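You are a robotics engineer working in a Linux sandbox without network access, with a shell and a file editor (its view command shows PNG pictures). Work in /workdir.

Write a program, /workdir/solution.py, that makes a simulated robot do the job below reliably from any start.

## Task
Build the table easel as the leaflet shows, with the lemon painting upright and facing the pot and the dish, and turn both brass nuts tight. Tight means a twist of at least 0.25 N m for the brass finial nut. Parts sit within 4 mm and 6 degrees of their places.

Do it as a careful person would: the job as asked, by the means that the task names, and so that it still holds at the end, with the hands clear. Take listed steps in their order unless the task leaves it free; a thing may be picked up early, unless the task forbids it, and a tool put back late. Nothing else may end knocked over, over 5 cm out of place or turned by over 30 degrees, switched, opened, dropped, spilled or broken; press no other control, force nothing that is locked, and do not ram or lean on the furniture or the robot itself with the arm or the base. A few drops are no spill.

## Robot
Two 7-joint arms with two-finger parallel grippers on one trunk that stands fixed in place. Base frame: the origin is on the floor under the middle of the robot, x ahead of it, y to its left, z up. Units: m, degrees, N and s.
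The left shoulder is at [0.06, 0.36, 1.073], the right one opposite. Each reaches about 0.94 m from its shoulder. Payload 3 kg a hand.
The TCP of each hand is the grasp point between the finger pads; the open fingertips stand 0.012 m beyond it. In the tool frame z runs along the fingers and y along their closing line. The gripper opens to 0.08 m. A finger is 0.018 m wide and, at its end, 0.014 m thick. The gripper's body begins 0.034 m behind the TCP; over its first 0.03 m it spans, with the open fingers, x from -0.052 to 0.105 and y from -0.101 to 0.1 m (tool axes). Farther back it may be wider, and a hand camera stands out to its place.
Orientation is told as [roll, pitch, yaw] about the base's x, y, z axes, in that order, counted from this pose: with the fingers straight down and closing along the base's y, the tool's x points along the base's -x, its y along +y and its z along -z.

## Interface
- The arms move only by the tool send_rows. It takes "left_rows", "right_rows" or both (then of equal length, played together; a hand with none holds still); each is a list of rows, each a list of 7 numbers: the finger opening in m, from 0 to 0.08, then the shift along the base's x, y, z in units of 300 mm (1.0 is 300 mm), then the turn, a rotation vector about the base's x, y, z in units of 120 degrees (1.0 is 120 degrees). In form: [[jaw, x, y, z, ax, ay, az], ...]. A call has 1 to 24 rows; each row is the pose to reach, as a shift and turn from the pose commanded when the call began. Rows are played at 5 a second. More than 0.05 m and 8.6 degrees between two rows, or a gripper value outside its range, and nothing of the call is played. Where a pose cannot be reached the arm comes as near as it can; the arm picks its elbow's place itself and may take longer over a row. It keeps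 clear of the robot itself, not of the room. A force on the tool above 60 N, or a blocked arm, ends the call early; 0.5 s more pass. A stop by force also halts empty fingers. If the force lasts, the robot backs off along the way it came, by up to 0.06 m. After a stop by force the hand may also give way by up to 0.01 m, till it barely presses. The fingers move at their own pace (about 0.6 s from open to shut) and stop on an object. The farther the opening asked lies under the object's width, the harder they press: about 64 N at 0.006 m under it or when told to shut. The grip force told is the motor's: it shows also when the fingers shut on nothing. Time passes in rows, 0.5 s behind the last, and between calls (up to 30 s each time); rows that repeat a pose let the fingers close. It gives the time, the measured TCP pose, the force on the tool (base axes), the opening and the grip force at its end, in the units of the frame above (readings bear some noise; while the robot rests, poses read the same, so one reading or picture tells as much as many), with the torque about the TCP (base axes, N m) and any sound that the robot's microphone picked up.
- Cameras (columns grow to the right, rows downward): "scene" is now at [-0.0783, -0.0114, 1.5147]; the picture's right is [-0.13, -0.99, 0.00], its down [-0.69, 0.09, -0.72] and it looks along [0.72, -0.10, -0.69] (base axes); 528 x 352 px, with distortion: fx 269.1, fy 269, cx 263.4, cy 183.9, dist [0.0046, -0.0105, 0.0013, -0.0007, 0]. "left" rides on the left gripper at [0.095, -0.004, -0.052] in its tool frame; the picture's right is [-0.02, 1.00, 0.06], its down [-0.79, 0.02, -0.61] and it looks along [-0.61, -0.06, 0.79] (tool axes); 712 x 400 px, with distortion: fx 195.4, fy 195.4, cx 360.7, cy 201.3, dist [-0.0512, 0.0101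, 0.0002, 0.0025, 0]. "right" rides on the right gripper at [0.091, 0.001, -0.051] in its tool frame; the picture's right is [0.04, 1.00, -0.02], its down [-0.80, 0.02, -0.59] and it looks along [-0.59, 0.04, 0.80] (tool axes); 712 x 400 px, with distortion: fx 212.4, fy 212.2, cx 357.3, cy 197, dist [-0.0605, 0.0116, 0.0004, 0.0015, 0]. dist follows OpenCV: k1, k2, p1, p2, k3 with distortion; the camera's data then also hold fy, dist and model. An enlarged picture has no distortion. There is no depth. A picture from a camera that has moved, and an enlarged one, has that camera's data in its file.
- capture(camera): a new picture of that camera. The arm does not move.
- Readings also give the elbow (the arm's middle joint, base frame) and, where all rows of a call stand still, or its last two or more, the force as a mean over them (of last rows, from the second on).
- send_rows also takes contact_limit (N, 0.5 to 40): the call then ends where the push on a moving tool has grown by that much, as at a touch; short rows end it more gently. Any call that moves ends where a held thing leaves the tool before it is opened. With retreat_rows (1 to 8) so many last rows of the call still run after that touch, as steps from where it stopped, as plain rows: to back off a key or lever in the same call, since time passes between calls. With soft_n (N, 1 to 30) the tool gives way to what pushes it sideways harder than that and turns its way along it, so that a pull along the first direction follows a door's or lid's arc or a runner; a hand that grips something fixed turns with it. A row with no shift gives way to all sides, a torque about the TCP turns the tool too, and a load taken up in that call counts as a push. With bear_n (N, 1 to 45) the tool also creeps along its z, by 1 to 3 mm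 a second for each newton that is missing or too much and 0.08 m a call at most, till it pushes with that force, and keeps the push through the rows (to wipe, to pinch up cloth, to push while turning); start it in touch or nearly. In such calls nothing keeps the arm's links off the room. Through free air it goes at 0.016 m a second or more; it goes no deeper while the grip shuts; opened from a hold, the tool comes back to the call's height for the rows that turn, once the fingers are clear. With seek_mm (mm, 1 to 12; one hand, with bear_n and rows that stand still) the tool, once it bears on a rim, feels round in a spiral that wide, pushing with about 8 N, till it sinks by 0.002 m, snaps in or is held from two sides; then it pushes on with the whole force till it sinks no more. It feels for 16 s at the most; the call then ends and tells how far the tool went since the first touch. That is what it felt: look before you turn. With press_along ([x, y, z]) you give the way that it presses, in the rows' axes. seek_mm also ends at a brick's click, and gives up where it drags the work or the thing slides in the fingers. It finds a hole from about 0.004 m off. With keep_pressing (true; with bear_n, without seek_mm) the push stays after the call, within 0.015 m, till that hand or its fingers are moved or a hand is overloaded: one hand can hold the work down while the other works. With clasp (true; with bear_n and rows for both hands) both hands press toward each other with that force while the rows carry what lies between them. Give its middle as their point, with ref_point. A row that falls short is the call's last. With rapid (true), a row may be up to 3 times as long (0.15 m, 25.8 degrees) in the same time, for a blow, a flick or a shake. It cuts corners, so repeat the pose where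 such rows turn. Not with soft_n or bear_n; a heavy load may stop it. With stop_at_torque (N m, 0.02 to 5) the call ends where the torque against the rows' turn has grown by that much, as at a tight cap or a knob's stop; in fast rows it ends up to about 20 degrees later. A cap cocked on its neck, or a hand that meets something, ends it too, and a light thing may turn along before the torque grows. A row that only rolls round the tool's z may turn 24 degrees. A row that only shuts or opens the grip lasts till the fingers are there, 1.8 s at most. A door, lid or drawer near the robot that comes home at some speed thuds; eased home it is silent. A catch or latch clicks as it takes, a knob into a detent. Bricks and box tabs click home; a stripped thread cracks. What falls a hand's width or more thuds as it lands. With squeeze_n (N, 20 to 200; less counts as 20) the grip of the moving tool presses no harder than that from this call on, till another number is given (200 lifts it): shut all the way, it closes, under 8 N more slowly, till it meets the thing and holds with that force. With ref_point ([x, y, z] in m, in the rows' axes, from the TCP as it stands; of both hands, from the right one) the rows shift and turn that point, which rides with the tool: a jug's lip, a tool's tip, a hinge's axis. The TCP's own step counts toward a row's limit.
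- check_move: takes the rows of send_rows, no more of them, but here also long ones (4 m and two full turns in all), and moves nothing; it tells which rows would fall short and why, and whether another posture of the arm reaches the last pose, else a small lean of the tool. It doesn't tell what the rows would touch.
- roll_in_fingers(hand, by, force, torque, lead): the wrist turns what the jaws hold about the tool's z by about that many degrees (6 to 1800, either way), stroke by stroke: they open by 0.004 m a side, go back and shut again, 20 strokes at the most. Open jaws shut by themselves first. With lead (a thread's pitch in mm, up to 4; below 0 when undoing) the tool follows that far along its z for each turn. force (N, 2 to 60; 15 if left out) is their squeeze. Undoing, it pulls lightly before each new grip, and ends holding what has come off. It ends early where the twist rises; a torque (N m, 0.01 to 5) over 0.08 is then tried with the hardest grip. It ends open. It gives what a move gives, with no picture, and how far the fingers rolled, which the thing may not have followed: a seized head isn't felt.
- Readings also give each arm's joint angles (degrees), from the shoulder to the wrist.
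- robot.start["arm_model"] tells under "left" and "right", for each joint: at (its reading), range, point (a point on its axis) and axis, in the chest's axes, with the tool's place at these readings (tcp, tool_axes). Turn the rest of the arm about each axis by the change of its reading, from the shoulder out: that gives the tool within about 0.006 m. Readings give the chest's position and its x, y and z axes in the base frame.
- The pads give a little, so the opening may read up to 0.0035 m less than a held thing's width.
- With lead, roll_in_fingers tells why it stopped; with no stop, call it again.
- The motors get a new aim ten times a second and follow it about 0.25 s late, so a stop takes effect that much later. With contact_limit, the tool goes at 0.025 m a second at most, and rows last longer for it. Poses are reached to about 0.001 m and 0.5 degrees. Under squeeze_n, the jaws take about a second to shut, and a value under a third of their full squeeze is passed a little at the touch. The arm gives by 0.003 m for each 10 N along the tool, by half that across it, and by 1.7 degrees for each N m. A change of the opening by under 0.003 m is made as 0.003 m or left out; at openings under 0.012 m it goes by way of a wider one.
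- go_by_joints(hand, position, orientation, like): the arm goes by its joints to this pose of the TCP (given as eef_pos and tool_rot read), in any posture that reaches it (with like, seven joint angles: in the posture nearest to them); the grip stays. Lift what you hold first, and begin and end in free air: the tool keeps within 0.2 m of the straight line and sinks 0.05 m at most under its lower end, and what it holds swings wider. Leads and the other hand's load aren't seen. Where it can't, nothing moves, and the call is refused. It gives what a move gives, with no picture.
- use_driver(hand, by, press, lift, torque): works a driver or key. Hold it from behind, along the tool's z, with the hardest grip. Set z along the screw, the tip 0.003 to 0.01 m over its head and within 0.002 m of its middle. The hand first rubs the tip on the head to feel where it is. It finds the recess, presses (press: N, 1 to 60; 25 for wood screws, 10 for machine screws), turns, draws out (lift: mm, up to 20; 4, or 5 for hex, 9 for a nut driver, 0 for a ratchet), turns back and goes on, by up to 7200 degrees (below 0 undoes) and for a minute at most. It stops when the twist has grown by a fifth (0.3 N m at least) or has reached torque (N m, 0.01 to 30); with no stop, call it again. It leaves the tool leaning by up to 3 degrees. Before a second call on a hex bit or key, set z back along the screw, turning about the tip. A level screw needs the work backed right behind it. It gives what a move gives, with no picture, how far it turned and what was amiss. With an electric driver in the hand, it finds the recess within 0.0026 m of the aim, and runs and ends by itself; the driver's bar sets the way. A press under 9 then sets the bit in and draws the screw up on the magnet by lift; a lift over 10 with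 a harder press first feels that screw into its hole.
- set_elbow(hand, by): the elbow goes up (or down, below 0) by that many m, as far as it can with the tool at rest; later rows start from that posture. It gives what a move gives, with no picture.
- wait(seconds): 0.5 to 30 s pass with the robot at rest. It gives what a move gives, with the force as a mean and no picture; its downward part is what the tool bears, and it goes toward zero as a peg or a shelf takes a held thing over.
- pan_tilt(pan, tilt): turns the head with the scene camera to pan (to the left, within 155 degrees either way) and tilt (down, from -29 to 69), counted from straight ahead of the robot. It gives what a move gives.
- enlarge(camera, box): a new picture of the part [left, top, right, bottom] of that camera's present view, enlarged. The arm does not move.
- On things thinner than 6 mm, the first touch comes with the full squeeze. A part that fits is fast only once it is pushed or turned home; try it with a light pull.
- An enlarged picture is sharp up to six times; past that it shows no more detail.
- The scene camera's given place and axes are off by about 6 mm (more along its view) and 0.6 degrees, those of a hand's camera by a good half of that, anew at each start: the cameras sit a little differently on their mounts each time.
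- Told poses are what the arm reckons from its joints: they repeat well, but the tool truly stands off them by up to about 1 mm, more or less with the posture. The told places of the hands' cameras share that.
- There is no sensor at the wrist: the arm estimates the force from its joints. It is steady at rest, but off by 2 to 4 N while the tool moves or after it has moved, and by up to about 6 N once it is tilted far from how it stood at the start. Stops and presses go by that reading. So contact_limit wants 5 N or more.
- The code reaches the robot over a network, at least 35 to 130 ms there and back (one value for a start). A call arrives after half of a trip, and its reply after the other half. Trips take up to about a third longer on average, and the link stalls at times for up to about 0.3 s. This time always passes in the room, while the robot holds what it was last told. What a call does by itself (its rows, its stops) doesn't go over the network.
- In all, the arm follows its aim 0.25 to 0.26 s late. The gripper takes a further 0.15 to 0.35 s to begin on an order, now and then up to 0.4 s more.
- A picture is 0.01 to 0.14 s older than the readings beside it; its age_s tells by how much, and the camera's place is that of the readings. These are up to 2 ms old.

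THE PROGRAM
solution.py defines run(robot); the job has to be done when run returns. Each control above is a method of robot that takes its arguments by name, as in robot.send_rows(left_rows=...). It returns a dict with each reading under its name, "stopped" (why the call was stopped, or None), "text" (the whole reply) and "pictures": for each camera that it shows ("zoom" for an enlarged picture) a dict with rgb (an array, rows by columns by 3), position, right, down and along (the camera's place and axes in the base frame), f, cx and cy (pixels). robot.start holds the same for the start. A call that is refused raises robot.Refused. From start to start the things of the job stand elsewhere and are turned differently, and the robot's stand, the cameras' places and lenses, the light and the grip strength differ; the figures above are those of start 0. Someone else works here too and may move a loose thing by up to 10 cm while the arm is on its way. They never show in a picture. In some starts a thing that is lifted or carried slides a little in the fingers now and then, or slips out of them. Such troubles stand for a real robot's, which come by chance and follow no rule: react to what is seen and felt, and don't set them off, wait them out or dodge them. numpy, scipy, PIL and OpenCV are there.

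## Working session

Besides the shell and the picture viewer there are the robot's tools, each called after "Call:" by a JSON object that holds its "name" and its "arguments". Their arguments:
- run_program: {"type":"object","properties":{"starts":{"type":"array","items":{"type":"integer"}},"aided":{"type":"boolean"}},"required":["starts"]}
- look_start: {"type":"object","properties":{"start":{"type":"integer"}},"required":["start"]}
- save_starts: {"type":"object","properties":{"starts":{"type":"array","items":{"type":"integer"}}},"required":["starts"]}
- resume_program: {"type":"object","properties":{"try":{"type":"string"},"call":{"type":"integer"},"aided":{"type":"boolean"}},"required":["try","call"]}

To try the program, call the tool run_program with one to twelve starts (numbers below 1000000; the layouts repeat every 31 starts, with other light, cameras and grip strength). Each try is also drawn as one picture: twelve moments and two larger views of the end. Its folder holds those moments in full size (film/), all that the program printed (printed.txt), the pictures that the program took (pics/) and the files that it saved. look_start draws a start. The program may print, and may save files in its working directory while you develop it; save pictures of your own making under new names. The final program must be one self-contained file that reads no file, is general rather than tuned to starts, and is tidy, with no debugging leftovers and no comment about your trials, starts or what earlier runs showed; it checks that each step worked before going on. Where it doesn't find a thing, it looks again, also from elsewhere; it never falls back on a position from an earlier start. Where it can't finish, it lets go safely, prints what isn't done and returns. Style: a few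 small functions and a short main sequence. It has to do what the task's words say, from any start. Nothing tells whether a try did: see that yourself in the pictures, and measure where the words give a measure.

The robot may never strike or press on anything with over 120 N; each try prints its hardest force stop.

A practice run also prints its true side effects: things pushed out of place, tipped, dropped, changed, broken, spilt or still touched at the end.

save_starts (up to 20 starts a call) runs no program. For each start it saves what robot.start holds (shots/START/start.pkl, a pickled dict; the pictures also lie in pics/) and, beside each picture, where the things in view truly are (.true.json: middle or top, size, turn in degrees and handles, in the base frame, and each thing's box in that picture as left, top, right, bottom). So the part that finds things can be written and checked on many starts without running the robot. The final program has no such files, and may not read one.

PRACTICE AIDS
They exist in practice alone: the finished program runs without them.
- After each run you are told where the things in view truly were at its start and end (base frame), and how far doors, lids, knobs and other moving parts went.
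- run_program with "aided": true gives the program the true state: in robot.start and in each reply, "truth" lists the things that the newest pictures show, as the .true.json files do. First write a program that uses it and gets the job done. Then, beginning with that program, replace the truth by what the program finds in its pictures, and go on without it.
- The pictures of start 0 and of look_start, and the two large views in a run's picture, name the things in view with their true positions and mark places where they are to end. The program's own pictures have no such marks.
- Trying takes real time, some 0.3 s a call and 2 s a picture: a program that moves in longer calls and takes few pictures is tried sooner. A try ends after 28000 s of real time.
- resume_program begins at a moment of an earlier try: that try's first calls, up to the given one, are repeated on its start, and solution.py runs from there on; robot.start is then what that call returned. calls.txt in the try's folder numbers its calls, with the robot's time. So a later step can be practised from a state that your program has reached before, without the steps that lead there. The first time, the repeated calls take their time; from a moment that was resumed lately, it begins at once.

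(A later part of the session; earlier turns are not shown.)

```bash
cd /workdir && cat src/d_fit.py src/e_find.py
```

```text
# ---------------------------------------------------------------- fitting models to pictures

VIEW_SPREAD = np.repeat([0.4 * MM, 0.06], 3)
MOUNT_SPREAD = np.repeat([4 * MM, 0.5], 3)
SCALE_SPREAD = 0.04


class Body:
    """A part: its model, the size of a model's mm, its pose on what carries it, and how far it may be off."""

    def __init__(self, kind, pose, scale):
        self.kind, self.shape, self.scale = kind, SHAPES[kind], scale
        self.carrier, self.offset = None, pose
        self.pivot, self.spread = pose[:3, 3], np.zeros((6, 6))

    @property
    def pose(self):
        return self.carrier.pose @ self.offset if self.carrier else self.offset

    @pose.setter
    def pose(self, pose):
        self.offset = inv(self.carrier.pose) @ pose if self.carrier else pose

    def ride_on(self, carrier):
        self.carrier, self.pose = carrier, self.pose

    def doubt(self, mm, degrees, pivot=None, axes=None):
        """Set the spread of the pose, along and about the axes (the part's own, if none are given)."""
        axes = (self.pose if axes is None else axes)[:3, :3]
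        self.pivot = at(self.pose) if pivot is None else pivot
        self.spread = np.zeros((6, 6))
        self.spread[:3, :3] = axes * np.asarray(mm) * MM
        self.spread[3:, 3:] = axes * np.asarray(degrees)
        return self

    def frame(self, x=0.0, y=0.0, z=0.0):
        """The pose of a point of the model."""
        return self.pose @ shift(x * self.scale, y * self.scale, z * self.scale)

    def point(self, x=0.0, y=0.0, z=0.0):
        return at(self.pose, np.array([x, y, z]) * self.scale)

    def local(self, points):
        return (points - self.pose[:3, 3]) @ self.pose[:3, :3] / self.scale

    def corners(self):
        return at(self.pose, self.shape.corners * self.scale)

    def copy(self, pose=None):
        return Body(self.kind, self.pose if pose is None else pose, self.scale)

    def middle(self):
        return self.point(*self.shape.middle)

    def clearance(self, other):
        """About how far the other body's edges keep outside this one."""
        relative = inv(self.pose) @ other.pose
        points = at(relative, other.shape.wire * other.scale).T / self.scale
        return self.scale * min((normals @ points - offsets[:, None]).max(0).min()
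                                for normals, offsets in self.shape.solids)

    def nears(self, other, gap):
        distance = np.linalg.norm(self.middle() - other.middle())
        return (distance < self.shape.radius * self.scale + other.shape.radius * other.scale + gap
                and (other.clearance(self) < gap or self.clearance(other) < gap))

    def hides(self, eye, points, margin):
        """Which points lie behind this body, grown by the margin (mm)."""
        start = self.local(eye)
        rays = self.local(points) - start
        hidden = np.zeros(len(points), bool)
        for normals, offsets in self.shape.solids:
            rate = normals @ rays.T + 1e-9
            reach = (offsets + margin - normals @ start)[:, None] / rate
            enter = np.where(rate < 0, reach, 0).max(0)
            leave = np.where(rate >= 0, reach, 1).min(0)
            hidden |= enter < np.minimum(leave, 1)
        return hidden

    def outline(self, view, others=()):
        """The edge points that a view shows: place, pixel, pixel normal and pixels moved per m."""
        points, tangent, normal1, normal2, bevel, smooth = np.split(self.shape.edges, [3, 6, 9, 12, 13], 1)
        sight = unit(self.local(view.eye) - points)
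        facing = np.c_[(sight * normal1).sum(1), (sight * normal2).sum(1)]
        rim = (facing.max(1) > 0) & (facing.min(1) <= 0)
        seen = np.where(smooth[:, 0] > 0, rim, rim | (facing.min(1) > 0.12))
        both = normal1 + normal2
        out = unit(np.cross(tangent, sight))
        out = np.where(rim[:, None], out * np.sign((out * both).sum(1, keepdims=True)), unit(both))
        points = points + bevel * (out - both / (1 + (normal1 * normal2).sum(1, keepdims=True)))
        points, tangent = at(self.pose, points[seen] * self.scale), tangent[seen] @ self.pose[:3, :3].T
        keep = view.shows(points) & ~self.hides(view.eye, points, -0.6)
        for other in (*others, *view.blinds):
            if other is not self and keep.any():
                keep[keep] = ~other.hides(view.eye, points[keep], 0.4)
        _, spaced = np.unique(view.project(points[keep]) // 4 @ [1, 1000], return_index=True)
        points, tangent = points[keep][spaced], tangent[keep][spaced]
        pixels = view.project(points)
        rates = np.stack([view.project(points + axis * 1e-5) - pixels for axis in (X, Y, Z)], 2) * 1e5
        normals = unit(np.einsum('nij,nj->ni', rates, tangent))[:, ::-1] * [1, -1]
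        return points, pixels, normals, np.einsum('ni,nij->nj', normals, rates)


def clear(bodies, obstacles, gap):
    return not any(body.nears(other, gap) for body in bodies for other in obstacles)


class View:
    """An undistorted picture, with the camera's pose and the arms that stand in it."""

    def __init__(self, picture, camera, blinds=()):
        self.camera, self.blinds = camera, blinds
        self.rgb = cv2.GaussianBlur(np.asarray(picture['rgb'], np.float32), (0, 0), 0.7)
        self.focal, self.centre = picture['f'], np.array([picture['cx'], picture['cy']])
        self.size = np.array(self.rgb.shape[1::-1])
        self.told = shift(*picture['position'])
        self.told[:3, :3] = np.c_[picture['right'], picture['down'], picture['along']]
        self.pose = self.told @ camera.mount

    @property
    def eye(self):
        return self.pose[:3, 3]

    def error(self):
        return step_to(np.eye(4), inv(self.told @ self.camera.mount) @ self.pose)

    def project(self, points):
        local = (points - self.eye) @ self.pose[:3, :3]
        return local[..., :2] / np.maximum(local[..., 2:], 1e-3) * self.focal + self.centre

    def shows(self, points, border=3):
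        pixels = self.project(points)
        return ((pixels > border) & (pixels < self.size - 1 - border)).all(-1)

    def on_level(self, pixels, height):
        """Where the rays through the pixels meet a level plane."""
        flat = (np.asarray(pixels) - self.centre) / self.focal
        rays = flat @ self.pose[:3, :2].T + self.pose[:3, 2]
        return self.eye + rays * (height - self.eye[2]) / np.minimum(rays[..., 2:], -1e-3)

    def colours(self, pixels, image=None):
        return cv2.remap(self.rgb if image is None else image, pixels.astype(np.float32), None,
                         cv2.INTER_LINEAR, borderMode=cv2.BORDER_REPLICATE)

    def contrast(self, pixels, normals, radius):
        """The strength (0 to 1) of edges at each pixel's distance along the normals."""
        line = pixels[:, None] + normals[:, None] * np.arange(-radius - 1, radius + 2)[:, None]
        tangents = (normals[:, ::-1] * [1, -1])[:, None]
        strip = np.sqrt(np.array([self.colours(line + tangents * k) for k in (-2, -1, 0, 1, 2)]) + 10)
        strip -= 0.5 * strip.mean(3, keepdims=True)
        across = np.linalg.norm((strip[:, :, 2:] - strip[:, :, :-2]).mean(0), axis=2)
        along = np.linalg.norm((strip[3:] - strip[:2]).sum(0)[:, 1:-1] / 3, axis=2)
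        return across / (across + 0.35) * np.clip(1 - 4 * (along / (across + 0.05)) ** 2, 0, 1)


def motion_rates(points, rates, pivot):
    """Pixels moved per m of shift and per degree of turn about the pivot."""
    return np.c_[rates, np.radians(np.cross(points - pivot, rates))]


def search(body, views, others=()):
    """Move the body to where, within its doubt, its outline lies on the strongest edges."""
    tables = []
    for view in views:
        points, pixels, normals, rates = body.outline(view, others)
        if len(points):
            rates = motion_rates(points, rates, body.pivot) @ body.spread
            radius = int(np.clip(3 * np.linalg.norm(rates, axis=1).max(), 6, 120))
            tables.append((rates, view.contrast(pixels, normals, radius) ** 2, radius))
    if not tables:
        return
    stacked = np.vstack([rates for rates, _, _ in tables])
    _, gains, directions = np.linalg.svd(np.vstack([stacked / np.sqrt(len(stacked)), np.eye(6)]), False)
    random = np.random.default_rng(0)
    steps = np.vstack([np.zeros(6), random.normal(size=(1500, 6))])
    for blur in np.geomspace(max(gains[0] / 5, 1.5), 1, 6):
        scores = -0.002 * (steps ** 2).sum(1)
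        for rates, table, radius in tables:
            table = cv2.GaussianBlur(cv2.dilate(table, np.ones((1, int(blur) | 1))), (0, 1), blur * 0.7)
            index = np.clip(np.rint(steps @ rates.T).astype(int) + radius, 0, 2 * radius)
            scores += table[np.arange(len(table)), index].sum(1) / len(stacked)
        best = steps[np.argsort(-scores)[:30]]
        jitter = random.normal(size=(600, 6)) * np.minimum(0.6 * blur / gains, 0.5) @ directions
        steps = np.vstack([best, np.repeat(best, 20, axis=0) + jitter])
    body.pose = moved(body.pose, body.spread @ best[0], body.pivot)


def match(body, view, others, radius):
    """For each point of the outline: how many pixels off the nearest clear edge lies, and its strength."""
    points, pixels, normals, rates = body.outline(view, others)
    if not len(points):
        return points, rates, np.zeros(0), np.zeros(0)
    table = view.contrast(pixels, normals, radius + 1)
    before, here, after = table[:, :-2], table[:, 1:-1], table[:, 2:]
    offsets = np.arange(-radius, radius + 1)
    peaks = here * (here >= before) * (here > after)
    best = np.arange(len(points)), (peaks * np.exp(-(offsets / radius) ** 2)).argmax(1)
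    fraction = (after - before)[best] / np.maximum(2 * (2 * here - before - after)[best], 1e-6)
    return points, rates, offsets[best[1]] + np.clip(fraction, -0.5, 0.5), peaks[best]


def agreement(body, views, others=()):
    """The share of the body's outline that lies on edges in the pictures."""
    found = [match(body, view, others, 3) for view in views]
    hits = np.concatenate([(np.abs(offset) < 1.6) * np.clip(strength * 5 - 0.6, 0, 1)
                           for _, _, offset, strength in found])
    return hits.sum() / max(len(hits), 20)


def refine(bodies, views, others=(), calibrate=False, radii=(6, 4, 3, 3, 2)):
    """Least squares on the bodies' poses and the views' small errors; to calibrate, on mounts and scale too."""
    cameras = list(dict.fromkeys(view.camera for view in views)) if calibrate else []
    blocks = {key: slice(6 * i, 6 * i + 6) for i, key in enumerate([*bodies, *views, *cameras])}
    total = np.concatenate([np.zeros(6 * len(bodies)), *(view.error() / VIEW_SPREAD for view in views),
                            *(step_to(np.eye(4), camera.mount) / MOUNT_SPREAD for camera in cameras), [0]])
    for radius in radii:
        normal, right = np.eye(len(total)), -total
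        for body, view in itertools.product(bodies, views):
            points, rates, offset, strength = match(body, view, {*bodies, *others}, radius)
            rows = np.zeros((len(points), len(total)))
            rows[:, blocks[body]] = motion_rates(points, rates, body.pivot) @ body.spread
            own = -motion_rates(points, rates, view.eye) @ np.kron(np.eye(2), view.pose[:3, :3])
            rows[:, blocks[view]] = own * VIEW_SPREAD
            if calibrate:
                rows[:, blocks[view.camera]] = own * MOUNT_SPREAD
                rows[:, -1] = ((points - at(body.pose)) * rates).sum(1) * SCALE_SPREAD
            weight = strength ** 2 / (1 + (offset / (0.3 * radius)) ** 2) ** 2
            normal, right = normal + rows.T * weight @ rows, right + rows.T @ (weight * offset)
        step = np.linalg.solve(normal, right)
        total = total + step
        for body in bodies:
            body.pose = moved(body.pose, body.spread @ step[blocks[body]], body.pivot)
            body.scale *= 1 + step[-1] * SCALE_SPREAD
        for view in views:
            change = step[blocks[view.camera]] * MOUNT_SPREAD if calibrate else 0
            view.pose = view.pose @ moved(np.eye(4), step[blocks[view]] * VIEW_SPREAD + change)
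        for camera in cameras:
            camera.mount = camera.mount @ moved(np.eye(4), step[blocks[camera]] * MOUNT_SPREAD)


# ---------------------------------------------------------------- finding parts

CELL = 2 * MM
SEEN = 0.5        # the share of a part's outline that has to show where the part is said to be
SURE = 0.7        # the share that ends a search
GLIMPSED = 0.3    # the same from close by, where faint edges are blurred


def edge_maps(views, grid, height):
    """How clearly the views agree on an edge in each cell of a level plane, for 12 directions."""
    points = np.dstack([grid, np.full(grid.shape[:2], height)]).astype(np.float32)
    total, count = 0, 1
    for view in views:
        flat = np.sqrt(view.colours(view.project(points)) + 10)
        flat -= 0.5 * flat.mean(2, keepdims=True)
        doubled = ((cv2.Sobel(flat, -1, 1, 0) - 1j * cv2.Sobel(flat, -1, 0, 1)) ** 2).sum(2)
        seen = view.shows(points, 5)
        total, count = total + seen * doubled / (np.abs(doubled) + 4), count + seen
    return [(total / count * np.exp(-2j * np.radians(15 * k))).real.clip(0).astype(np.float32) for k in range(12)]


def candidates(body, views, area, count, slack=1):
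    """Copies of the body in the likeliest poses that it takes by sliding and turning within the area."""
    points, tangent, normal1, normal2, _, smooth = np.split(body.shape.edges, [3, 6, 9, 12, 13], 1)
    sharp = (smooth[:, 0] == 0) | (normal1 @ body.pose[2, :3] * (normal2 @ body.pose[2, :3]) <= 0)
    points, tangent = at(body.pose, points * body.scale), tangent @ body.pose[:3, :3].T
    chosen = np.random.default_rng(0).permutation(np.flatnonzero(sharp & (np.abs(tangent[:, 2]) < 0.05)))[:90]
    heights = points[chosen, 2].round(3)
    directions = np.degrees(np.arctan2(tangent[chosen, 1], tangent[chosen, 0]))
    arms = points[chosen] - body.point()
    reach = int(np.linalg.norm(arms[:, :2], axis=1).max() / CELL) + 1
    rows, columns = (np.ptp(area, axis=0) / CELL).astype(int)
    grid = area.min(0) + (np.moveaxis(np.indices((rows + 2 * reach, columns + 2 * reach)), 0, 2) - reach) * CELL
    maps = {height: [cv2.GaussianBlur(m, (0, 0), 0.6 * slack) for m in edge_maps(views, grid, height)]
            for height in set(heights)}
    found, period = [], 360 // len(ALIKE[body.kind]) if tilt_of(body.pose) < 10 else 360
    for first in range(0, period, 90):
        best, best_yaw = np.zeros((2, rows, columns), np.float32)
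        for yaw in np.arange(first, min(first + 90, period), min(15, np.degrees((1 + slack) / reach))):
            cells = np.rint(at(turn(Z * yaw), arms)[:, :2] / CELL).astype(int) + reach
            score = sum(maps[height][round((direction + yaw) / 15) % 12][i:i + rows, j:j + columns]
                        for height, direction, (i, j) in zip(heights, directions, cells))
            best_yaw[score > best], best = yaw, np.maximum(best, score)
        peaks = np.argwhere((best == cv2.dilate(best, np.ones((7, 7)))) & (best > 0))
        found += [(-best[i, j], *grid[i + reach, j + reach] - body.point()[:2], best_yaw[i, j]) for i, j in peaks]
    return [body.copy(moved(body.pose, np.array([x, y, 0, 0, 0, yaw]))) for _, x, y, yaw in sorted(found)[:count]]


def standing(body, mm, degrees=3):
    """Doubt the pose of a thing that stands on something level; an upright may lean a little."""
    lean = 0.5 * (body.kind == 'upright')
    return body.doubt(np.multiply(mm, [1, 1, 0.3]), [lean, lean, degrees], axes=np.eye(4))


def best_of(guesses, views, others, mm=1.5, degrees=3):
    """The guess that agrees best with the pictures once it is fitted to them, and how well it does."""
    for guess in guesses:
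        search(standing(guess, mm, degrees), views, others)
    return max([(None, 0), *((guess, agreement(guess, views, others)) for guess in guesses)], key=lambda x: x[1])


def face_colours(body, side, xs, zs, views, others):
    """The colours on a grid of the body's front (side -1) or back (1), in each view that shows that face."""
    points = at(body.pose, [np.array([x, side * body.shape.corners[:, 1].max(), z]) * body.scale for x in xs for z in zs])
    return [view.colours(view.project(points[None]))[0] for view in views
            if side * unit(view.eye - points[0]) @ body.pose[:3, 1] > 0.25 and view.shows(points).all()
            and not any(other.hides(view.eye, points, 0).any() for other in (*others, *view.blinds))]


def orient_upright(upright, views, others):
    """Turn an upright's model so that its cross hole lies where the pictures show a dark spot."""
    def spot(angle):
        turned, levels = upright.copy(upright.pose @ turn(Z * angle)), PEG_LEVEL + np.array([-10, 0, 10])
        return np.mean([0, *(np.log((below + above).sum() / hole.sum() / 2) for side in (-1, 1)
                             for below, hole, above in face_colours(turned, side, [0], levels, views, others))])
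    upright.pose = upright.pose @ turn(Z * max((0, 90), key=spot))


def orient_painting(painting, views, others):
    """Turn the painting's model so that its front is the face with the lemons, not the plain one."""
    votes = sum(side if np.log((colours[:, 2] + 10) / (colours[:, 0] + 10)).std() > 0.22 else -side for side in (-1, 1)
                for colours in face_colours(painting, side, range(-48, 49, 3), range(26, 80, 3), views, others))
    painting.pose = painting.pose @ turn(Z * (180 if votes > 0 else 0))
```

```bash
cd /workdir && cat src/f_hand.py src/g_plan.py
```

```text
# ---------------------------------------------------------------- the robot

DOWN = np.diag([-1.0, 1.0, -1.0, 1.0])
STRETCH = 0.706    # from the shoulder to the wrist, at most
TWIST = 158        # of the last joint, either way from the middle of its range
TIP = 0.012        # of the fingers, beyond the TCP
ARM_GAP = 0.025    # kept between the two arms


class Trouble(Exception):
    """A step did not work."""


def tool_pose(point, heading=0.0, lean=(0.0, 0.0, 0.0)):
    """Fingers down and turned to the heading, then leant by a level rotation vector."""
    return shift(*point) @ turn(lean) @ turn(Z * heading) @ DOWN


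class Camera:
    """A camera on the head or on a hand, and how it truly sits on its mount."""

    def __init__(self, robot, name, carrier=lambda: np.eye(4)):
        self.robot, self.name, self.carrier, self.mount = robot, name, carrier, np.eye(4)
        self.lens = robot.capture(camera=name)['pictures'][name]
        self.offset = inv(carrier()) @ View(self.lens, self).told

    def zoom(self, points, margin, blinds):
        """An enlarged picture round these points."""
        local = at(inv(self.carrier() @ self.offset @ self.mount), np.atleast_2d(points))
        depth = np.maximum(local[:, 2:], 0.03)
        flat = np.clip(np.vstack([(local[:, :2] + sign * margin) / depth for sign in (-1, 1)]), -1.6, 1.6)
        square = (flat ** 2).sum(1, keepdims=True)
        k1, k2 = self.lens['dist'][:2]
        pixels = flat * (1 + k1 * square + k2 * square ** 2) * self.lens['f'] + [self.lens['cx'], self.lens['cy']]
        size = np.array(self.lens['rgb'].shape[1::-1]) - 1
        low, high = np.clip(pixels.min(0), 0, size), np.clip(pixels.max(0), 0, size)
        half = size / 2 * np.clip(((high - low) / size).max(), 1 / 6, 1)
        middle = np.clip((low + high) / 2, half, size - half)
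        reply = self.robot.enlarge(camera=self.name, box=np.r_[middle - half, middle + half].tolist())
        return View(reply['pictures']['zoom'], self, blinds)


class Hand:
    """One arm with its gripper and camera, and the part that it holds."""

    def __init__(self, robot, name):
        self.robot, self.name = robot, name
        self.side = 1 if name == 'left' else -1
        self.shoulder = np.array([0.06, 0.36 * self.side, 1.073])
        self.home = tool_pose([0.42, 0.27 * self.side, 1.24])
        self.jaw, self.part = 0.08, None
        self.note(robot.start)
        self.camera = Camera(robot, name, lambda: self.pose)

    @property
    def grip(self):
        return inv(self.part.offset)

    def wrist(self, poses):
        """For poses of the tool: the wrist's place, and the last joint's turn from the middle of its range."""
        across, along = poses[..., :3, 0], poses[..., :3, 2]
        flange = poses[..., :3, 3] - 0.207 * along
        back = unit(np.cross(np.cross(along, self.shoulder - 0.25 * Z - flange), along))
        twist = np.degrees(np.arctan2((np.cross(across, back) * along).sum(-1), (across * back).sum(-1)))
        return flange + 0.088 * back, wrap(self.side * twist + 45)

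    def strain(self, poses):
        """How awkward poses are for the arm; infinite where it can't reach them."""
        wrist, twist = self.wrist(poses)
        spare = np.minimum((STRETCH - np.linalg.norm(wrist - self.shoulder, axis=-1)) / 0.04, (TWIST - abs(twist)) / 40)
        lean = np.degrees(np.arccos(np.clip(-poses[..., 2, 2], -1, 1)))
        strain = (lean / 30) ** 2 + 2 * (1 - spare).clip(0) ** 2 + abs(twist - 30) / 400
        return np.where((spare > 0) & (lean < 67), strain, np.inf)

    def bodies(self, pose=None, width=None):
        """Fingers, gripper and forearm, as they stand or as they would."""
        pose, width = self.pose if pose is None else pose, self.width if width is None else width
        wrist, _ = self.wrist(pose)
        back = self.shoulder - wrist
        bend = np.arccos(min((0.048 + back @ back) / (0.786 * np.linalg.norm(back)), 1))
        along = np.cos(bend) * unit(back) + np.sin(bend) * unit(np.cross(np.cross(back, Z), back))
        inward = self.side * unit(np.cross(wrist - at(pose), pose[:3, 2]))
        forearm = shift(*wrist)
        forearm[:3, 0] = unit(np.cross(inward, along))
        forearm[:3, 1:3] = np.c_[np.cross(along, forearm[:3, 0]), along]
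        fingers = [Body('finger', pose @ turn(Z * angle) @ shift(0, width / 2), MM) for angle in (0, 180)]
        return [*fingers, Body('gripper', pose, MM), Body('forearm', forearm, MM)]

    def note(self, reply, aim=None):
        """Take in a reply; tell what kept the arm from its aim, if anything did."""
        roll, pitch, yaw = reply[self.name + '_tool_rot']
        self.pose = shift(*reply[self.name + '_eef_pos']) @ turn(Z * yaw) @ turn(Y * pitch) @ turn(X * roll) @ DOWN
        self.width, amiss = reply[self.name + '_width'], reply.get('stopped')
        if aim is not None and ('as far as' in reply['text'] or apart(self.pose, aim, 8, 4) > 1):
            amiss = amiss or 'the arm fell short'
        self.aim = self.pose if amiss or aim is None else aim
        return amiss

    def play(self, poses, **options):
        for first in range(0, len(poses), 24):
            batch = poses[first:first + 24]
            rows = [[self.jaw, *step_to(self.aim, pose) / np.repeat([0.3, 120], 3)] for pose in batch]
            reply = self.robot.send_rows(**{self.name + '_rows': np.array(rows).tolist()}, **options)
            amiss = self.note(reply, None if 'bear_n' in options else batch[-1])
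            if amiss:
                return amiss
        return None

    def follow(self, poses, **options):
        amiss = self.play(poses, **options)
        if amiss:
            raise Trouble(f'{self.name} hand: {amiss}')

    def move(self, goal, mm=15, **options):
        self.follow(between(self.aim, goal, mm, 6), **options)

    def feel(self, goal, newtons=7):
        """Go gently toward the pose; tell if something was touched on the way."""
        return bool(self.play(between(self.aim, goal, 2, 2), contact_limit=newtons))

    def open(self, jaw):
        if self.part and self.part.carrier is self:
            self.part.ride_on(None)
        self.jaw, self.part = float(np.clip(jaw, 0, 0.08)), None
        self.play([self.aim] * 3)

    def shut_on(self, part, width):
        self.open(0)
        if not -4 * MM < self.width - width < 2 * MM:
            raise Trouble(f'the fingers missed the {part.kind}')
        self.part = part
        part.ride_on(self)


# ---------------------------------------------------------------- planning

BAR_GRIPS = (0, 180), [(x, 0, z) for x in (0, 15, -15, 30, -30, 45, -45) for z in (14.3, 17.3)]
# For each kind: the tool's headings on it and the places of the TCP, best first.
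GRIPS = {
    'base': ((90, 270), [(-4.5, -59, 9)]),
    'upright': (SQUARE, [(0, 0, 186), (0, 0, 165)]),
    'brace': (SQUARE, [(0, 13, 17.3), (0, 8, 18), (0, 18, 17), (0, 0, 24), (0, -12, 33)]),
    'peg': (SQUARE, [(0, y, z) for y in (-15, 2) for z in (10, 11.8, 12.4, 13)]),
    'ledge': BAR_GRIPS, 'clamp': BAR_GRIPS, 'rail': BAR_GRIPS,
    'painting': ((0, 180), [(x, 0, 85) for x in (0, 15, -15)]),
    'nut': (ROUND, [(0, 0, 14.3), (0, 0, 17.3)]),
    'pot': (ROUND, [(0, 0, 34)]),
    'dish': (ROUND, [(0, 0, 20), (0, 0, 23)]),
}
BACK = shift(0, 0, -0.045)    # where the hand pauses before and after a grip, in its own frame
LIFT = shift(0, 0, 0.04)
HAIR = 0.6 * MM
Hold = namedtuple('Hold', 'cost hand grip pose')


def grips_of(part, suits=lambda grip: True):
    """Poses of the tool in the part's frame, and how little each is liked."""
    headings, places = GRIPS[part.kind]
    options = [(shift(*np.multiply(place, part.scale)) @ turn(Z * heading) @ turn(Y * lean) @ DOWN, 0.1 * rank)
               for rank, place in enumerate(places) for heading in headings for lean in range(-65, 66, 5)]
    options = [(grip, dislike) for grip, dislike in options
               if suits(grip) and abs(at(inv(grip), part.shape.middle * part.scale)[1]) < 5 * MM
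               and not Body('gripper', part.pose @ grip, MM).nears(part, HAIR)]
    return tuple(map(np.array, zip(*options)))


def width_of(part, grip):
    return (WEB if part.kind == 'base' else np.ptp(part.shape.corners @ grip[:3, 1])) * part.scale


class Site:
    """The poses that a part may have at one place, its way out of there, and what stands around."""

    def __init__(self, pose, obstacles, turns=(0,), way=LIFT):
        self.poses = np.array([pose @ turn(Z * angle) for angle in turns])
        self.obstacles = sorted(obstacles, key=lambda body: np.linalg.norm(body.middle() - at(pose)))
        self.way, self.known = way, {}

    def allows(self, hand, tool, width, room):
        key = hand, round(width, 3), room, (tool.round(4) + 0).tobytes()
            poses = np.array([tool, tool @ BACK, self.way @ tool])
            self.known[key] = np.isfinite(hand.strain(poses)).all() and all(
                clear(arm[:2], self.obstacles, HAIR) and clear(arm[2:], self.obstacles, room + HAIR)
                for arm in (hand.bodies(pose, width + 2 * room) for pose in poses))


def best_hold(hands, part, grips, first, second):
    """The easiest hand and grip that suit both sites, with the part's pose at the second; or None."""
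    grips, dislike = grips
    costs = np.array([[dislike + tight + hand.strain(first.poses[0] @ grips) + hand.strain(second.poses[:, None] @ grips)
                       for hand in hands] for tight in (0, 1.5)])
    order = np.argsort(costs, axis=None)[:np.isfinite(costs).sum()]
    for tight, index, variant, number in zip(*np.unravel_index(order, costs.shape)):
        hand, grip, pose = hands[index], grips[number], second.poses[variant]
        sizes = width_of(part, grip), 2 * MM if tight else 6 * MM
        if first.allows(hand, first.poses[0] @ grip, *sizes) and second.allows(hand, pose @ grip, *sizes):
            return Hold(costs[tight, index, variant, number], hand, grip, pose)
    return None


def coordinates(hand, pose):
    """Place, heading and lean of the tool, with the heading counted the way that the wrist can turn."""
    lean = unit(np.cross(Z, -pose[:3, 2])) * tilt_of(pose @ DOWN)
    outward = at(pose) - hand.shoulder
    middle = np.degrees(np.arctan2(outward[1], outward[0])) - 45 * hand.side
    return np.r_[at(pose), middle + wrap(yaw_of(turn(-lean) @ pose @ DOWN) - middle), lean]


def stretch(start, end, mm):
    change = end - start
    count = int(max(np.linalg.norm(change[:3]) / (mm * MM), (abs(change[3]) + np.linalg.norm(change[4:])) / 8)) + 2
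    return [tool_pose(stop[:3], stop[3], stop[4:]) for stop in np.linspace(start, end, count)]


def route(hand, goal, obstacles, other_arm):
    """Poses that take the hand and its load up, across and down to the goal, clear of everything; or None."""
    def free(poses, gap):
        return np.isfinite(hand.strain(np.array(poses))).all() and all(
            clear(bodies, obstacles, gap) and clear(bodies, other_arm, gap + ARM_GAP) for bodies in map(loaded, poses))

    def loaded(pose):
        load = [hand.part.copy(pose @ inv(hand.grip))] if hand.part else []
        return hand.bodies(pose, max(hand.width, hand.jaw)) + load

    ends = np.array([coordinates(hand, hand.aim), coordinates(hand, goal)])
    for rise, pull in sorted(itertools.product(np.arange(0, 0.5, 0.04), (0, 0.1, 0.3, 0.6)), key=np.array([3, 1]).dot):
        vias = ends.copy()
        vias[:, :2] += pull * ([0.5, 0.2 * hand.side] - ends[:, :2])
        vias[:, 2] = np.maximum(ends[:, 2], ends[:, 2].min() + rise)
        up, across, down = stretch(ends[0], vias[0], 25), stretch(*vias, 40), stretch(vias[1], ends[1], 25)
        if free(across, 0.018) and free(up[1:], 0) and free(down, 0):
            return up[1:] + across + down
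    return None
```

```bash
cd /workdir && cat src/h_bench.py src/i_handle.py
```

```text
# ---------------------------------------------------------------- what is where

AREA = rect(0.62, 1.16, 0.74, 0.02)    # what the arms can reach of the table
HALVES = [rect(0.55, 0.62, 0.75, y) for y in (0.28, -0.26)]
KIT = ['rack', 'painting', 'ledge', 'clamp', 'rail', 'upright', 'upright', 'brace', 'brace',
       'dish', 'pot', 'nut', 'nut', 'peg', 'peg']
IN_RACK = {'upright': (27.5, 33, 5), 'brace': (27.5, -25, 30)}
IN_STAND = 4
TOPPLED = {'upright': [X * 90], 'brace': [Y * 90, Y * -90], 'nut': [X * 90], 'pot': [X * 90]}


class Bench:
    """The robot's hands and cameras, and all that is known of the table and the things on it."""

    def __init__(self, robot):
        self.hands = [Hand(robot, name) for name in ('left', 'right')]
        for hand in self.hands:
            hand.move(shift(0, 0, 0.1) @ hand.aim, 40)
            hand.move(hand.home, 40)
        robot.pan_tilt(pan=0, tilt=43)
        self.head = Camera(robot, 'scene')
        self.things, self.missing, self.fitted = [], [], {}
        self.level, self.scale = 0.74, 0.965 * MM

    def the(self, kind):
        return next(body for body in self.things if body.kind == kind)

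    def besides(self, *bodies):
        return [body for body in self.things if body not in bodies]

    def other(self, hand):
        return self.hands[self.hands[0] is hand]

    def easel(self):
        return [self.the('base'), *self.fitted.values()]

    def loose(self):
        return [body for body in self.besides(*self.easel()) if body.kind in KIT]

    def on_table(self, kind, toppled=(0, 0, 0)):
        body = Body(kind, turn(toppled), self.scale)
        return body.copy(shift(0, 0, self.level - body.corners()[:, 2].min()) @ body.pose)

    def travel(self, hand, goal):
        if apart(hand.aim, goal, 1, 1) > 1:
            poses = route(hand, goal, self.besides(hand.part), self.other(hand).bodies())
            if not poses:
                raise Trouble(f'the {hand.name} hand has no clear way')
            hand.follow(poses)

    def look(self, camera, points, margin=0.015):
        blinds = [body for hand in self.hands for body in hand.bodies()[:2 if hand.camera is camera else 4]]
        return camera.zoom(points, margin, blinds)

    def look_round(self):
        """Views of the whole table, more of them each time."""
        def halves(camera):
            return [self.look(camera, np.c_[half, [self.level] * 4], 0) for half in HALVES]

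        for hand in self.hands:
            hand.jaw = 0.08
            self.travel(hand, hand.home)
        views = halves(self.head)
        yield views
        views = views + [view for hand in self.hands for view in halves(hand.camera)]
        yield views
        for hand in self.hands:
            self.travel(hand, tool_pose([0.7, 0.25 * hand.side, 1.18], -90 * hand.side, X * 10 * hand.side))
            views = views + halves(hand.camera)
            self.travel(hand, hand.home)
        yield views


def guesses(bench, kind, views):
    """Where a thing may be, batch by batch: in the rack, standing on the table, toppled."""
    if kind in IN_RACK and 'rack' not in bench.missing:
        seats = [bench.the('rack').frame(*np.multiply(IN_RACK[kind], [x, y, 1])) for x in (-1, 1) for y in (-1, 1)]
        yield [Body(kind, seat @ turn(Z * angle), bench.scale) for seat in seats for angle in (0, 180)]
    for toppled in (0 * Z, *TOPPLED.get(kind, ())):
        model = bench.on_table(kind, toppled)
        model.pose = model.frame(0, 0, IN_STAND * (kind == 'painting'))
        yield candidates(model, views, AREA, 150)


def find(bench, kind, views):
    """Add a missing thing where the views show it."""
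    def has_room(body):
        solid = [other for other in bench.things if other.kind not in ('stand', 'leaflet')
                 and not (other.kind == 'rack' and kind in IN_RACK)]
        return clear([body], solid, -2 * MM) and all(np.linalg.norm(body.middle() - other.middle()) > 0.015 for other in solid)

    body, score = None, 0
    for batch in guesses(bench, kind, views):
        best = best_of(list(itertools.islice(filter(has_room, batch), 8)), views, bench.things)
        body, score = max((body, score), best, key=lambda each: each[1])
        if score > SURE:
            break
    if score > SEEN:
        if kind == 'upright':
            orient_upright(body, views, bench.things)
        if kind == 'painting':
            bench.things = [thing for thing in bench.things if thing.kind != 'stand']
            orient_painting(body, views, bench.things)
            bench.things.append(Body('stand', body.frame(0, 0, -IN_STAND), bench.scale))
        bench.things.append(body)
        bench.missing.remove(kind)


def find_base(bench, views):
    """Find the base in each view, and from that the kit's scale, the table's height and how the cameras sit."""
    model, from_head = bench.on_table('base'), [view for view in views if view.camera is bench.head]
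    base, _ = best_of(candidates(model, from_head, AREA, 8, 3), from_head, (), [12, 12, 40], 2)
    for view in views:
        seeming = base.copy().doubt(16, [0.3, 0.3, 1])
        search(seeming, [view])
        view.pose = base.pose @ inv(seeming.pose) @ view.pose
    refine([base.doubt(30, [0, 0, 2])], [view for view in views if agreement(base, [view]) > 0.7], (), True)
    for view in views:
        view.pose = view.told @ view.camera.mount
    if agreement(base, views) < 0.7:
        raise Trouble('the base is not to be seen')
    bench.things, bench.scale, bench.level = [base], base.scale, base.corners()[:, 2].min()


def find_room(bench, views):
    """Find the table by its near right corner, and the leaflet by its foot."""
    model = Body('table', shift(0, 0, bench.level), MM)
    table, _ = best_of(candidates(model, views, rect(0.3, 0.5, 0.5, -0.42), 3, 3), views, (), [3, 3, 0], 1)
    leaflet = candidates(Body('leaflet', model.pose, MM), views, rect(0.2, 0.5, *table.point(460, 600)[:2]), 1, 2)[0]
    leaflet.pose = leaflet.pose @ turn(Z * (0 if leaflet.pose[0, 1] > 0 else 180))
    bench.things += [table, leaflet]


def free_spots(bench, near, radius, avoid):
    """Bare places on the table for a thing of this radius, the roomy and near ones first."""
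    spots = np.array([(x, y, bench.level) for x in np.arange(0.48, 0.82, 0.02) for y in np.arange(-0.5, 0.5, 0.02)])
    spots = spots[bench.the('table').local(spots)[:, :2].min(1) * MM > radius + 0.015]
    hulls = [cv2.convexHull(body.corners()[:, :2].astype(np.float32)) for body in avoid if body.kind != 'table']
    room = np.array([min(-cv2.pointPolygonTest(hull, spot[:2], True) for hull in hulls) for spot in spots]) - radius
    merit = np.minimum(room, 0.05) - 0.1 * np.linalg.norm(spots - near, axis=1) - 0.1 * spots[:, 0]
    chosen = []
    for index in np.argsort(-merit):
        if room[index] > 0.008 and all(np.linalg.norm(spots[index] - spot) > 0.07 for spot in chosen):
            chosen.append(spots[index])
    return chosen


def touch_table(bench):
    """The table's height, as the shut fingertips feel it."""
    spot = free_spots(bench, np.array([0.55, 0, bench.level]), 0.02, bench.things)[0]
    hand = bench.hands[int(spot[1] < 0)]
    site = Site(shift(*spot), bench.things)
    poses = [tool_pose(spot + 0.03 * Z, heading * hand.side) for heading in range(0, -180, -30)]
    above = max(poses, key=lambda pose: site.allows(hand, pose, 0, 0.02))
    hand.jaw = 0
    bench.travel(hand, above)
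    if not hand.feel(shift(0, 0, -0.045) @ above):
        raise Trouble('the table is not to be felt')
    level = at(hand.pose, TIP * Z)[2]
    hand.move(above @ BACK)
    return level


def survey(bench):
    """Find everything, and settle the heights and the cameras' mounts."""
    *_, views = bench.look_round()
    find_base(bench, views)
    find_room(bench, views)
    bench.missing = list(KIT)
    for kind in KIT:
        find(bench, kind, views)
    rise = touch_table(bench) - bench.level
    bench.level += rise
    for each in (*views, *bench.things):
        each.pose = shift(0, 0, rise) @ each.pose
    parts = [bench.the('base').doubt([3, 3, 0], [0, 0, 2]), *(standing(body, 3) for body in bench.loose())]
    refine(parts, views, bench.things, True, (5, 3, 2))
    bench.scale = parts[0].scale


def review(bench):
    """Look over the table, and search from more sides for what is missing or no longer where it was."""
    base = bench.the('base')
    for views in bench.look_round():
        refine([base.doubt([3, 3, 0], [0, 0, 1])], views, bench.things)
        gone = [body for body in (base, *bench.loose()) if agreement(body, views, bench.things) < SEEN]
        if not gone and not bench.missing:
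            return
    if base in gone:
        base.pose = best_of([base.copy(), *candidates(base, views, AREA, 8, 2)], views, (), [4, 4, 0])[0].pose
        gone.remove(base)
    bench.things = bench.besides(*gone)
    bench.missing += [body.kind for body in gone]
    for kind in sorted(bench.missing, key=KIT.index):
        find(bench, kind, views)


# ---------------------------------------------------------------- handling parts

def measure(bench, bodies, views):
    """Fit the bodies to the views, each within its doubt."""
    for body in bodies:
        search(body, views, bench.things)
    refine(bodies, views, bench.things)
    for body in bodies:
        if agreement(body, views, bench.things) < GLIMPSED:
            raise Trouble(f'the {body.kind} is not where it should be')


def widest_jaw(bench, hand, tool, part):
    """The opening that leaves the fingers as much room toward the part as toward its neighbours."""
    width = width_of(part, inv(part.pose) @ tool)
    for room in (0.01, 0.007, 0.005, 0.003):
        if clear(hand.bodies(tool, width + 3 * room)[:2], bench.besides(part), HAIR):
            return min(width + 2 * room, 0.08)
    return width + 0.004


def take(bench, hand, part, grip):
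    """Look at a part again from close by, and shut the fingers on it."""
    bench.travel(bench.other(hand), bench.other(hand).home)
    hand.jaw = 0.08
    bench.travel(hand, part.pose @ grip @ BACK)
    measure(bench, [standing(part, [4, 4, 0])], [bench.look(hand.camera, part.corners(), 0.025)])
    tool = part.pose @ grip
    hand.jaw = widest_jaw(bench, hand, tool, part)
    hand.follow(between(hand.aim, tool @ BACK, 10, 5) + [tool @ BACK] * 3)
    if hand.feel(tool):
        raise Trouble(f'the fingers met something on their way to the {part.kind}')
    hand.shut_on(part, width_of(part, grip))


def lift(bench, part, hold):
    part.pose = hold.pose
    take(bench, hold.hand, part, hold.grip)
    hold.hand.move(LIFT @ hold.hand.aim, 4)


def let_go(bench, hand):
    hand.open(widest_jaw(bench, hand, hand.pose, hand.part))
    hand.move(hand.aim @ BACK, 8)


def set_down(bench, hand, pose):
    """Stand the held part on the table."""
    part = hand.part
    bench.travel(hand, LIFT @ pose @ hand.grip)
    part.doubt([3, 1, 3], [0.5, 3, 0.5], at(hand.pose), hand.pose)
    measure(bench, [part], [bench.look(camera, part.corners(), 0.025) for camera in (hand.camera, bench.head)])
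    hand.move(shift(0, 0, 0.012) @ pose @ hand.grip)
    if not hand.feel(shift(0, 0, -0.012) @ pose @ hand.grip):
        raise Trouble(f'the {part.kind} did not meet the table')
    let_go(bench, hand)


def site_of(bench, part):
    return Site(part.pose, bench.besides(part), ALIKE[part.kind])


def put_aside(bench, part, near, avoid=(), next_hold=None):
    """Move a part to a bare place on the table, turned so that it is easy to take up again."""
    model, source, grips = bench.on_table(part.kind), site_of(bench, part), grips_of(part)
    radius = np.linalg.norm(model.corners()[:, :2], axis=1).max()
    for spot in free_spots(bench, near, radius, [*bench.besides(part), *avoid])[:8]:
        plans = []
        for yaw in ROUND:
            site = Site(upright_at([*spot[:2], 0], yaw) @ model.pose, bench.besides(part), ALIKE[part.kind])
            now = best_hold(bench.hands, part, grips, site, source)
            later = next_hold(site) if now and next_hold else now
            if later:
                plans.append((now.cost + later.cost, yaw, now, site.poses[0]))
        if plans:
            _, _, hold, pose = min(plans)
            lift(bench, part, hold)
            return set_down(bench, hold.hand, pose)
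    raise Trouble(f'no hand can take the {part.kind} as it lies')


def lane_to(bench, goal, strain, obstacles, spared):
    """The base, step by step, on a clear way to an easy stance near the goal."""
    base, table = bench.the('base'), bench.the('table')
    offsets = itertools.product(np.arange(-2, 6) * 0.015, np.arange(-10, 13) * 0.015, range(-40, 25, 8))
    ends = [(np.linalg.norm([2 * x, y, 0.003 * angle]), moved(goal, np.array([x, y, 0, 0, 0, angle]))) for x, y, angle in offsets]
    shares = np.linspace(0, 1, 19)[1:]
    for _, end in sorted(ends, key=lambda each: each[0] + 0.05 * strain(each[1])):
        step = step_to(base.pose, end) * [1, 1, 0, 0, 0, 1]
        easel = [body.copy(moved(body.pose, step, base.point())) for body in bench.easel()]
        if table.local(at(end))[0] > 65 and clear(easel[:1], obstacles, 0.007) and clear(easel, spared, 0.01):
            for timing in itertools.product((shares, (2 * shares).clip(0, 1), (2 * shares - 1).clip(0)), repeat=3):
                lane = [base.copy(moved(base.pose, step * [x, y, 0, 0, 0, angle])) for x, y, angle in zip(*timing)]
                if clear(lane, obstacles, 0.004):
                    return lane
    raise Trouble('there is no room to slide the base')


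def slide_base(bench, goal, strain=lambda pose: 0, spared=()):
    """Clear a lane, and slide the base along it by the wood between its recesses."""
    base = bench.the('base')
    small = [body for body in bench.loose() if body.kind in ('peg', 'nut', 'pot', 'dish') and body not in spared]
    lane = lane_to(bench, goal, strain, bench.besides(bench.the('table'), bench.the('leaflet'), *bench.easel(), *small), spared)
    path = [body.pose for body in lane]
    for body in small:
        if not clear(lane, [body], 0.009):
            put_aside(bench, body, body.point(), lane)
    around = bench.besides(*bench.easel())
    hold = best_hold(bench.hands, base, grips_of(base), site_of(bench, base), Site(path[-1], around))
    if not hold:
        raise Trouble('no hand can take the base')
    _, hand, grip, _ = hold
    take(bench, hand, base, grip)
    stops = [hand.aim, *(moved(hand.aim, step_to(hand.aim, pose @ grip) * [1, 1, 0, 0, 0, 1]) for pose in path)]
    hand.follow([pose for a, b in zip(stops, stops[1:]) for pose in between(a, b, 6, 2)], contact_limit=20)
    let_go(bench, hand)
    review(bench)
    if apart(base.pose, path[-1], 10, 5) > 1:
        raise Trouble('the base did not follow the hand')


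def easy_hold(bench, part, obstacles, lean=60):
    site = Site(part.pose, obstacles)
    grips = grips_of(part, lambda grip: tilt_of(part.pose @ grip @ DOWN) < lean)
    return best_hold(bench.hands, part, grips, site, site)


def make_room(bench, part):
    """Slide the easel out of the way of the hand that is to take a part."""
    hold = easy_hold(bench, part, bench.besides(part, *bench.easel()))
    if not hold:
        raise Trouble(f'no hand can take the {part.kind} as it lies')
    tool = part.pose @ hold.grip
    arm = [body for pose in (tool, tool @ BACK, LIFT @ LIFT @ tool) for body in hold.hand.bodies(pose, 0.08)]
    slide_base(bench, bench.the('base').pose, spared=[part, *arm])


def pull_rack(bench):
    """Draw the rack a little nearer by one of the braces in it."""
    rack = bench.the('rack')
    inside = [body for body in bench.loose() if body.kind in IN_RACK and body.nears(rack, 0)]
    for brace in (body for body in inside if body.kind == 'brace'):
        site = site_of(bench, brace)
        hold = best_hold(bench.hands, brace, grips_of(brace), site, site)
        if hold:
            _, hand, grip, _ = hold
            pull = shift(*unit((hand.shoulder - rack.point()) * [1, 1, 0]) * 0.035)
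            lane = [rack.copy(pull @ rack.pose)]
            for body in bench.loose():
                if body not in (rack, *inside) and not clear(lane, [body], 0.006):
                    put_aside(bench, body, body.point(), lane)
            take(bench, hand, brace, grip)
            hand.move(pull @ hand.aim, 3, contact_limit=15)
            let_go(bench, hand)
            for body in {rack, *inside} - {brace}:
                body.pose = pull @ body.pose
            return
```

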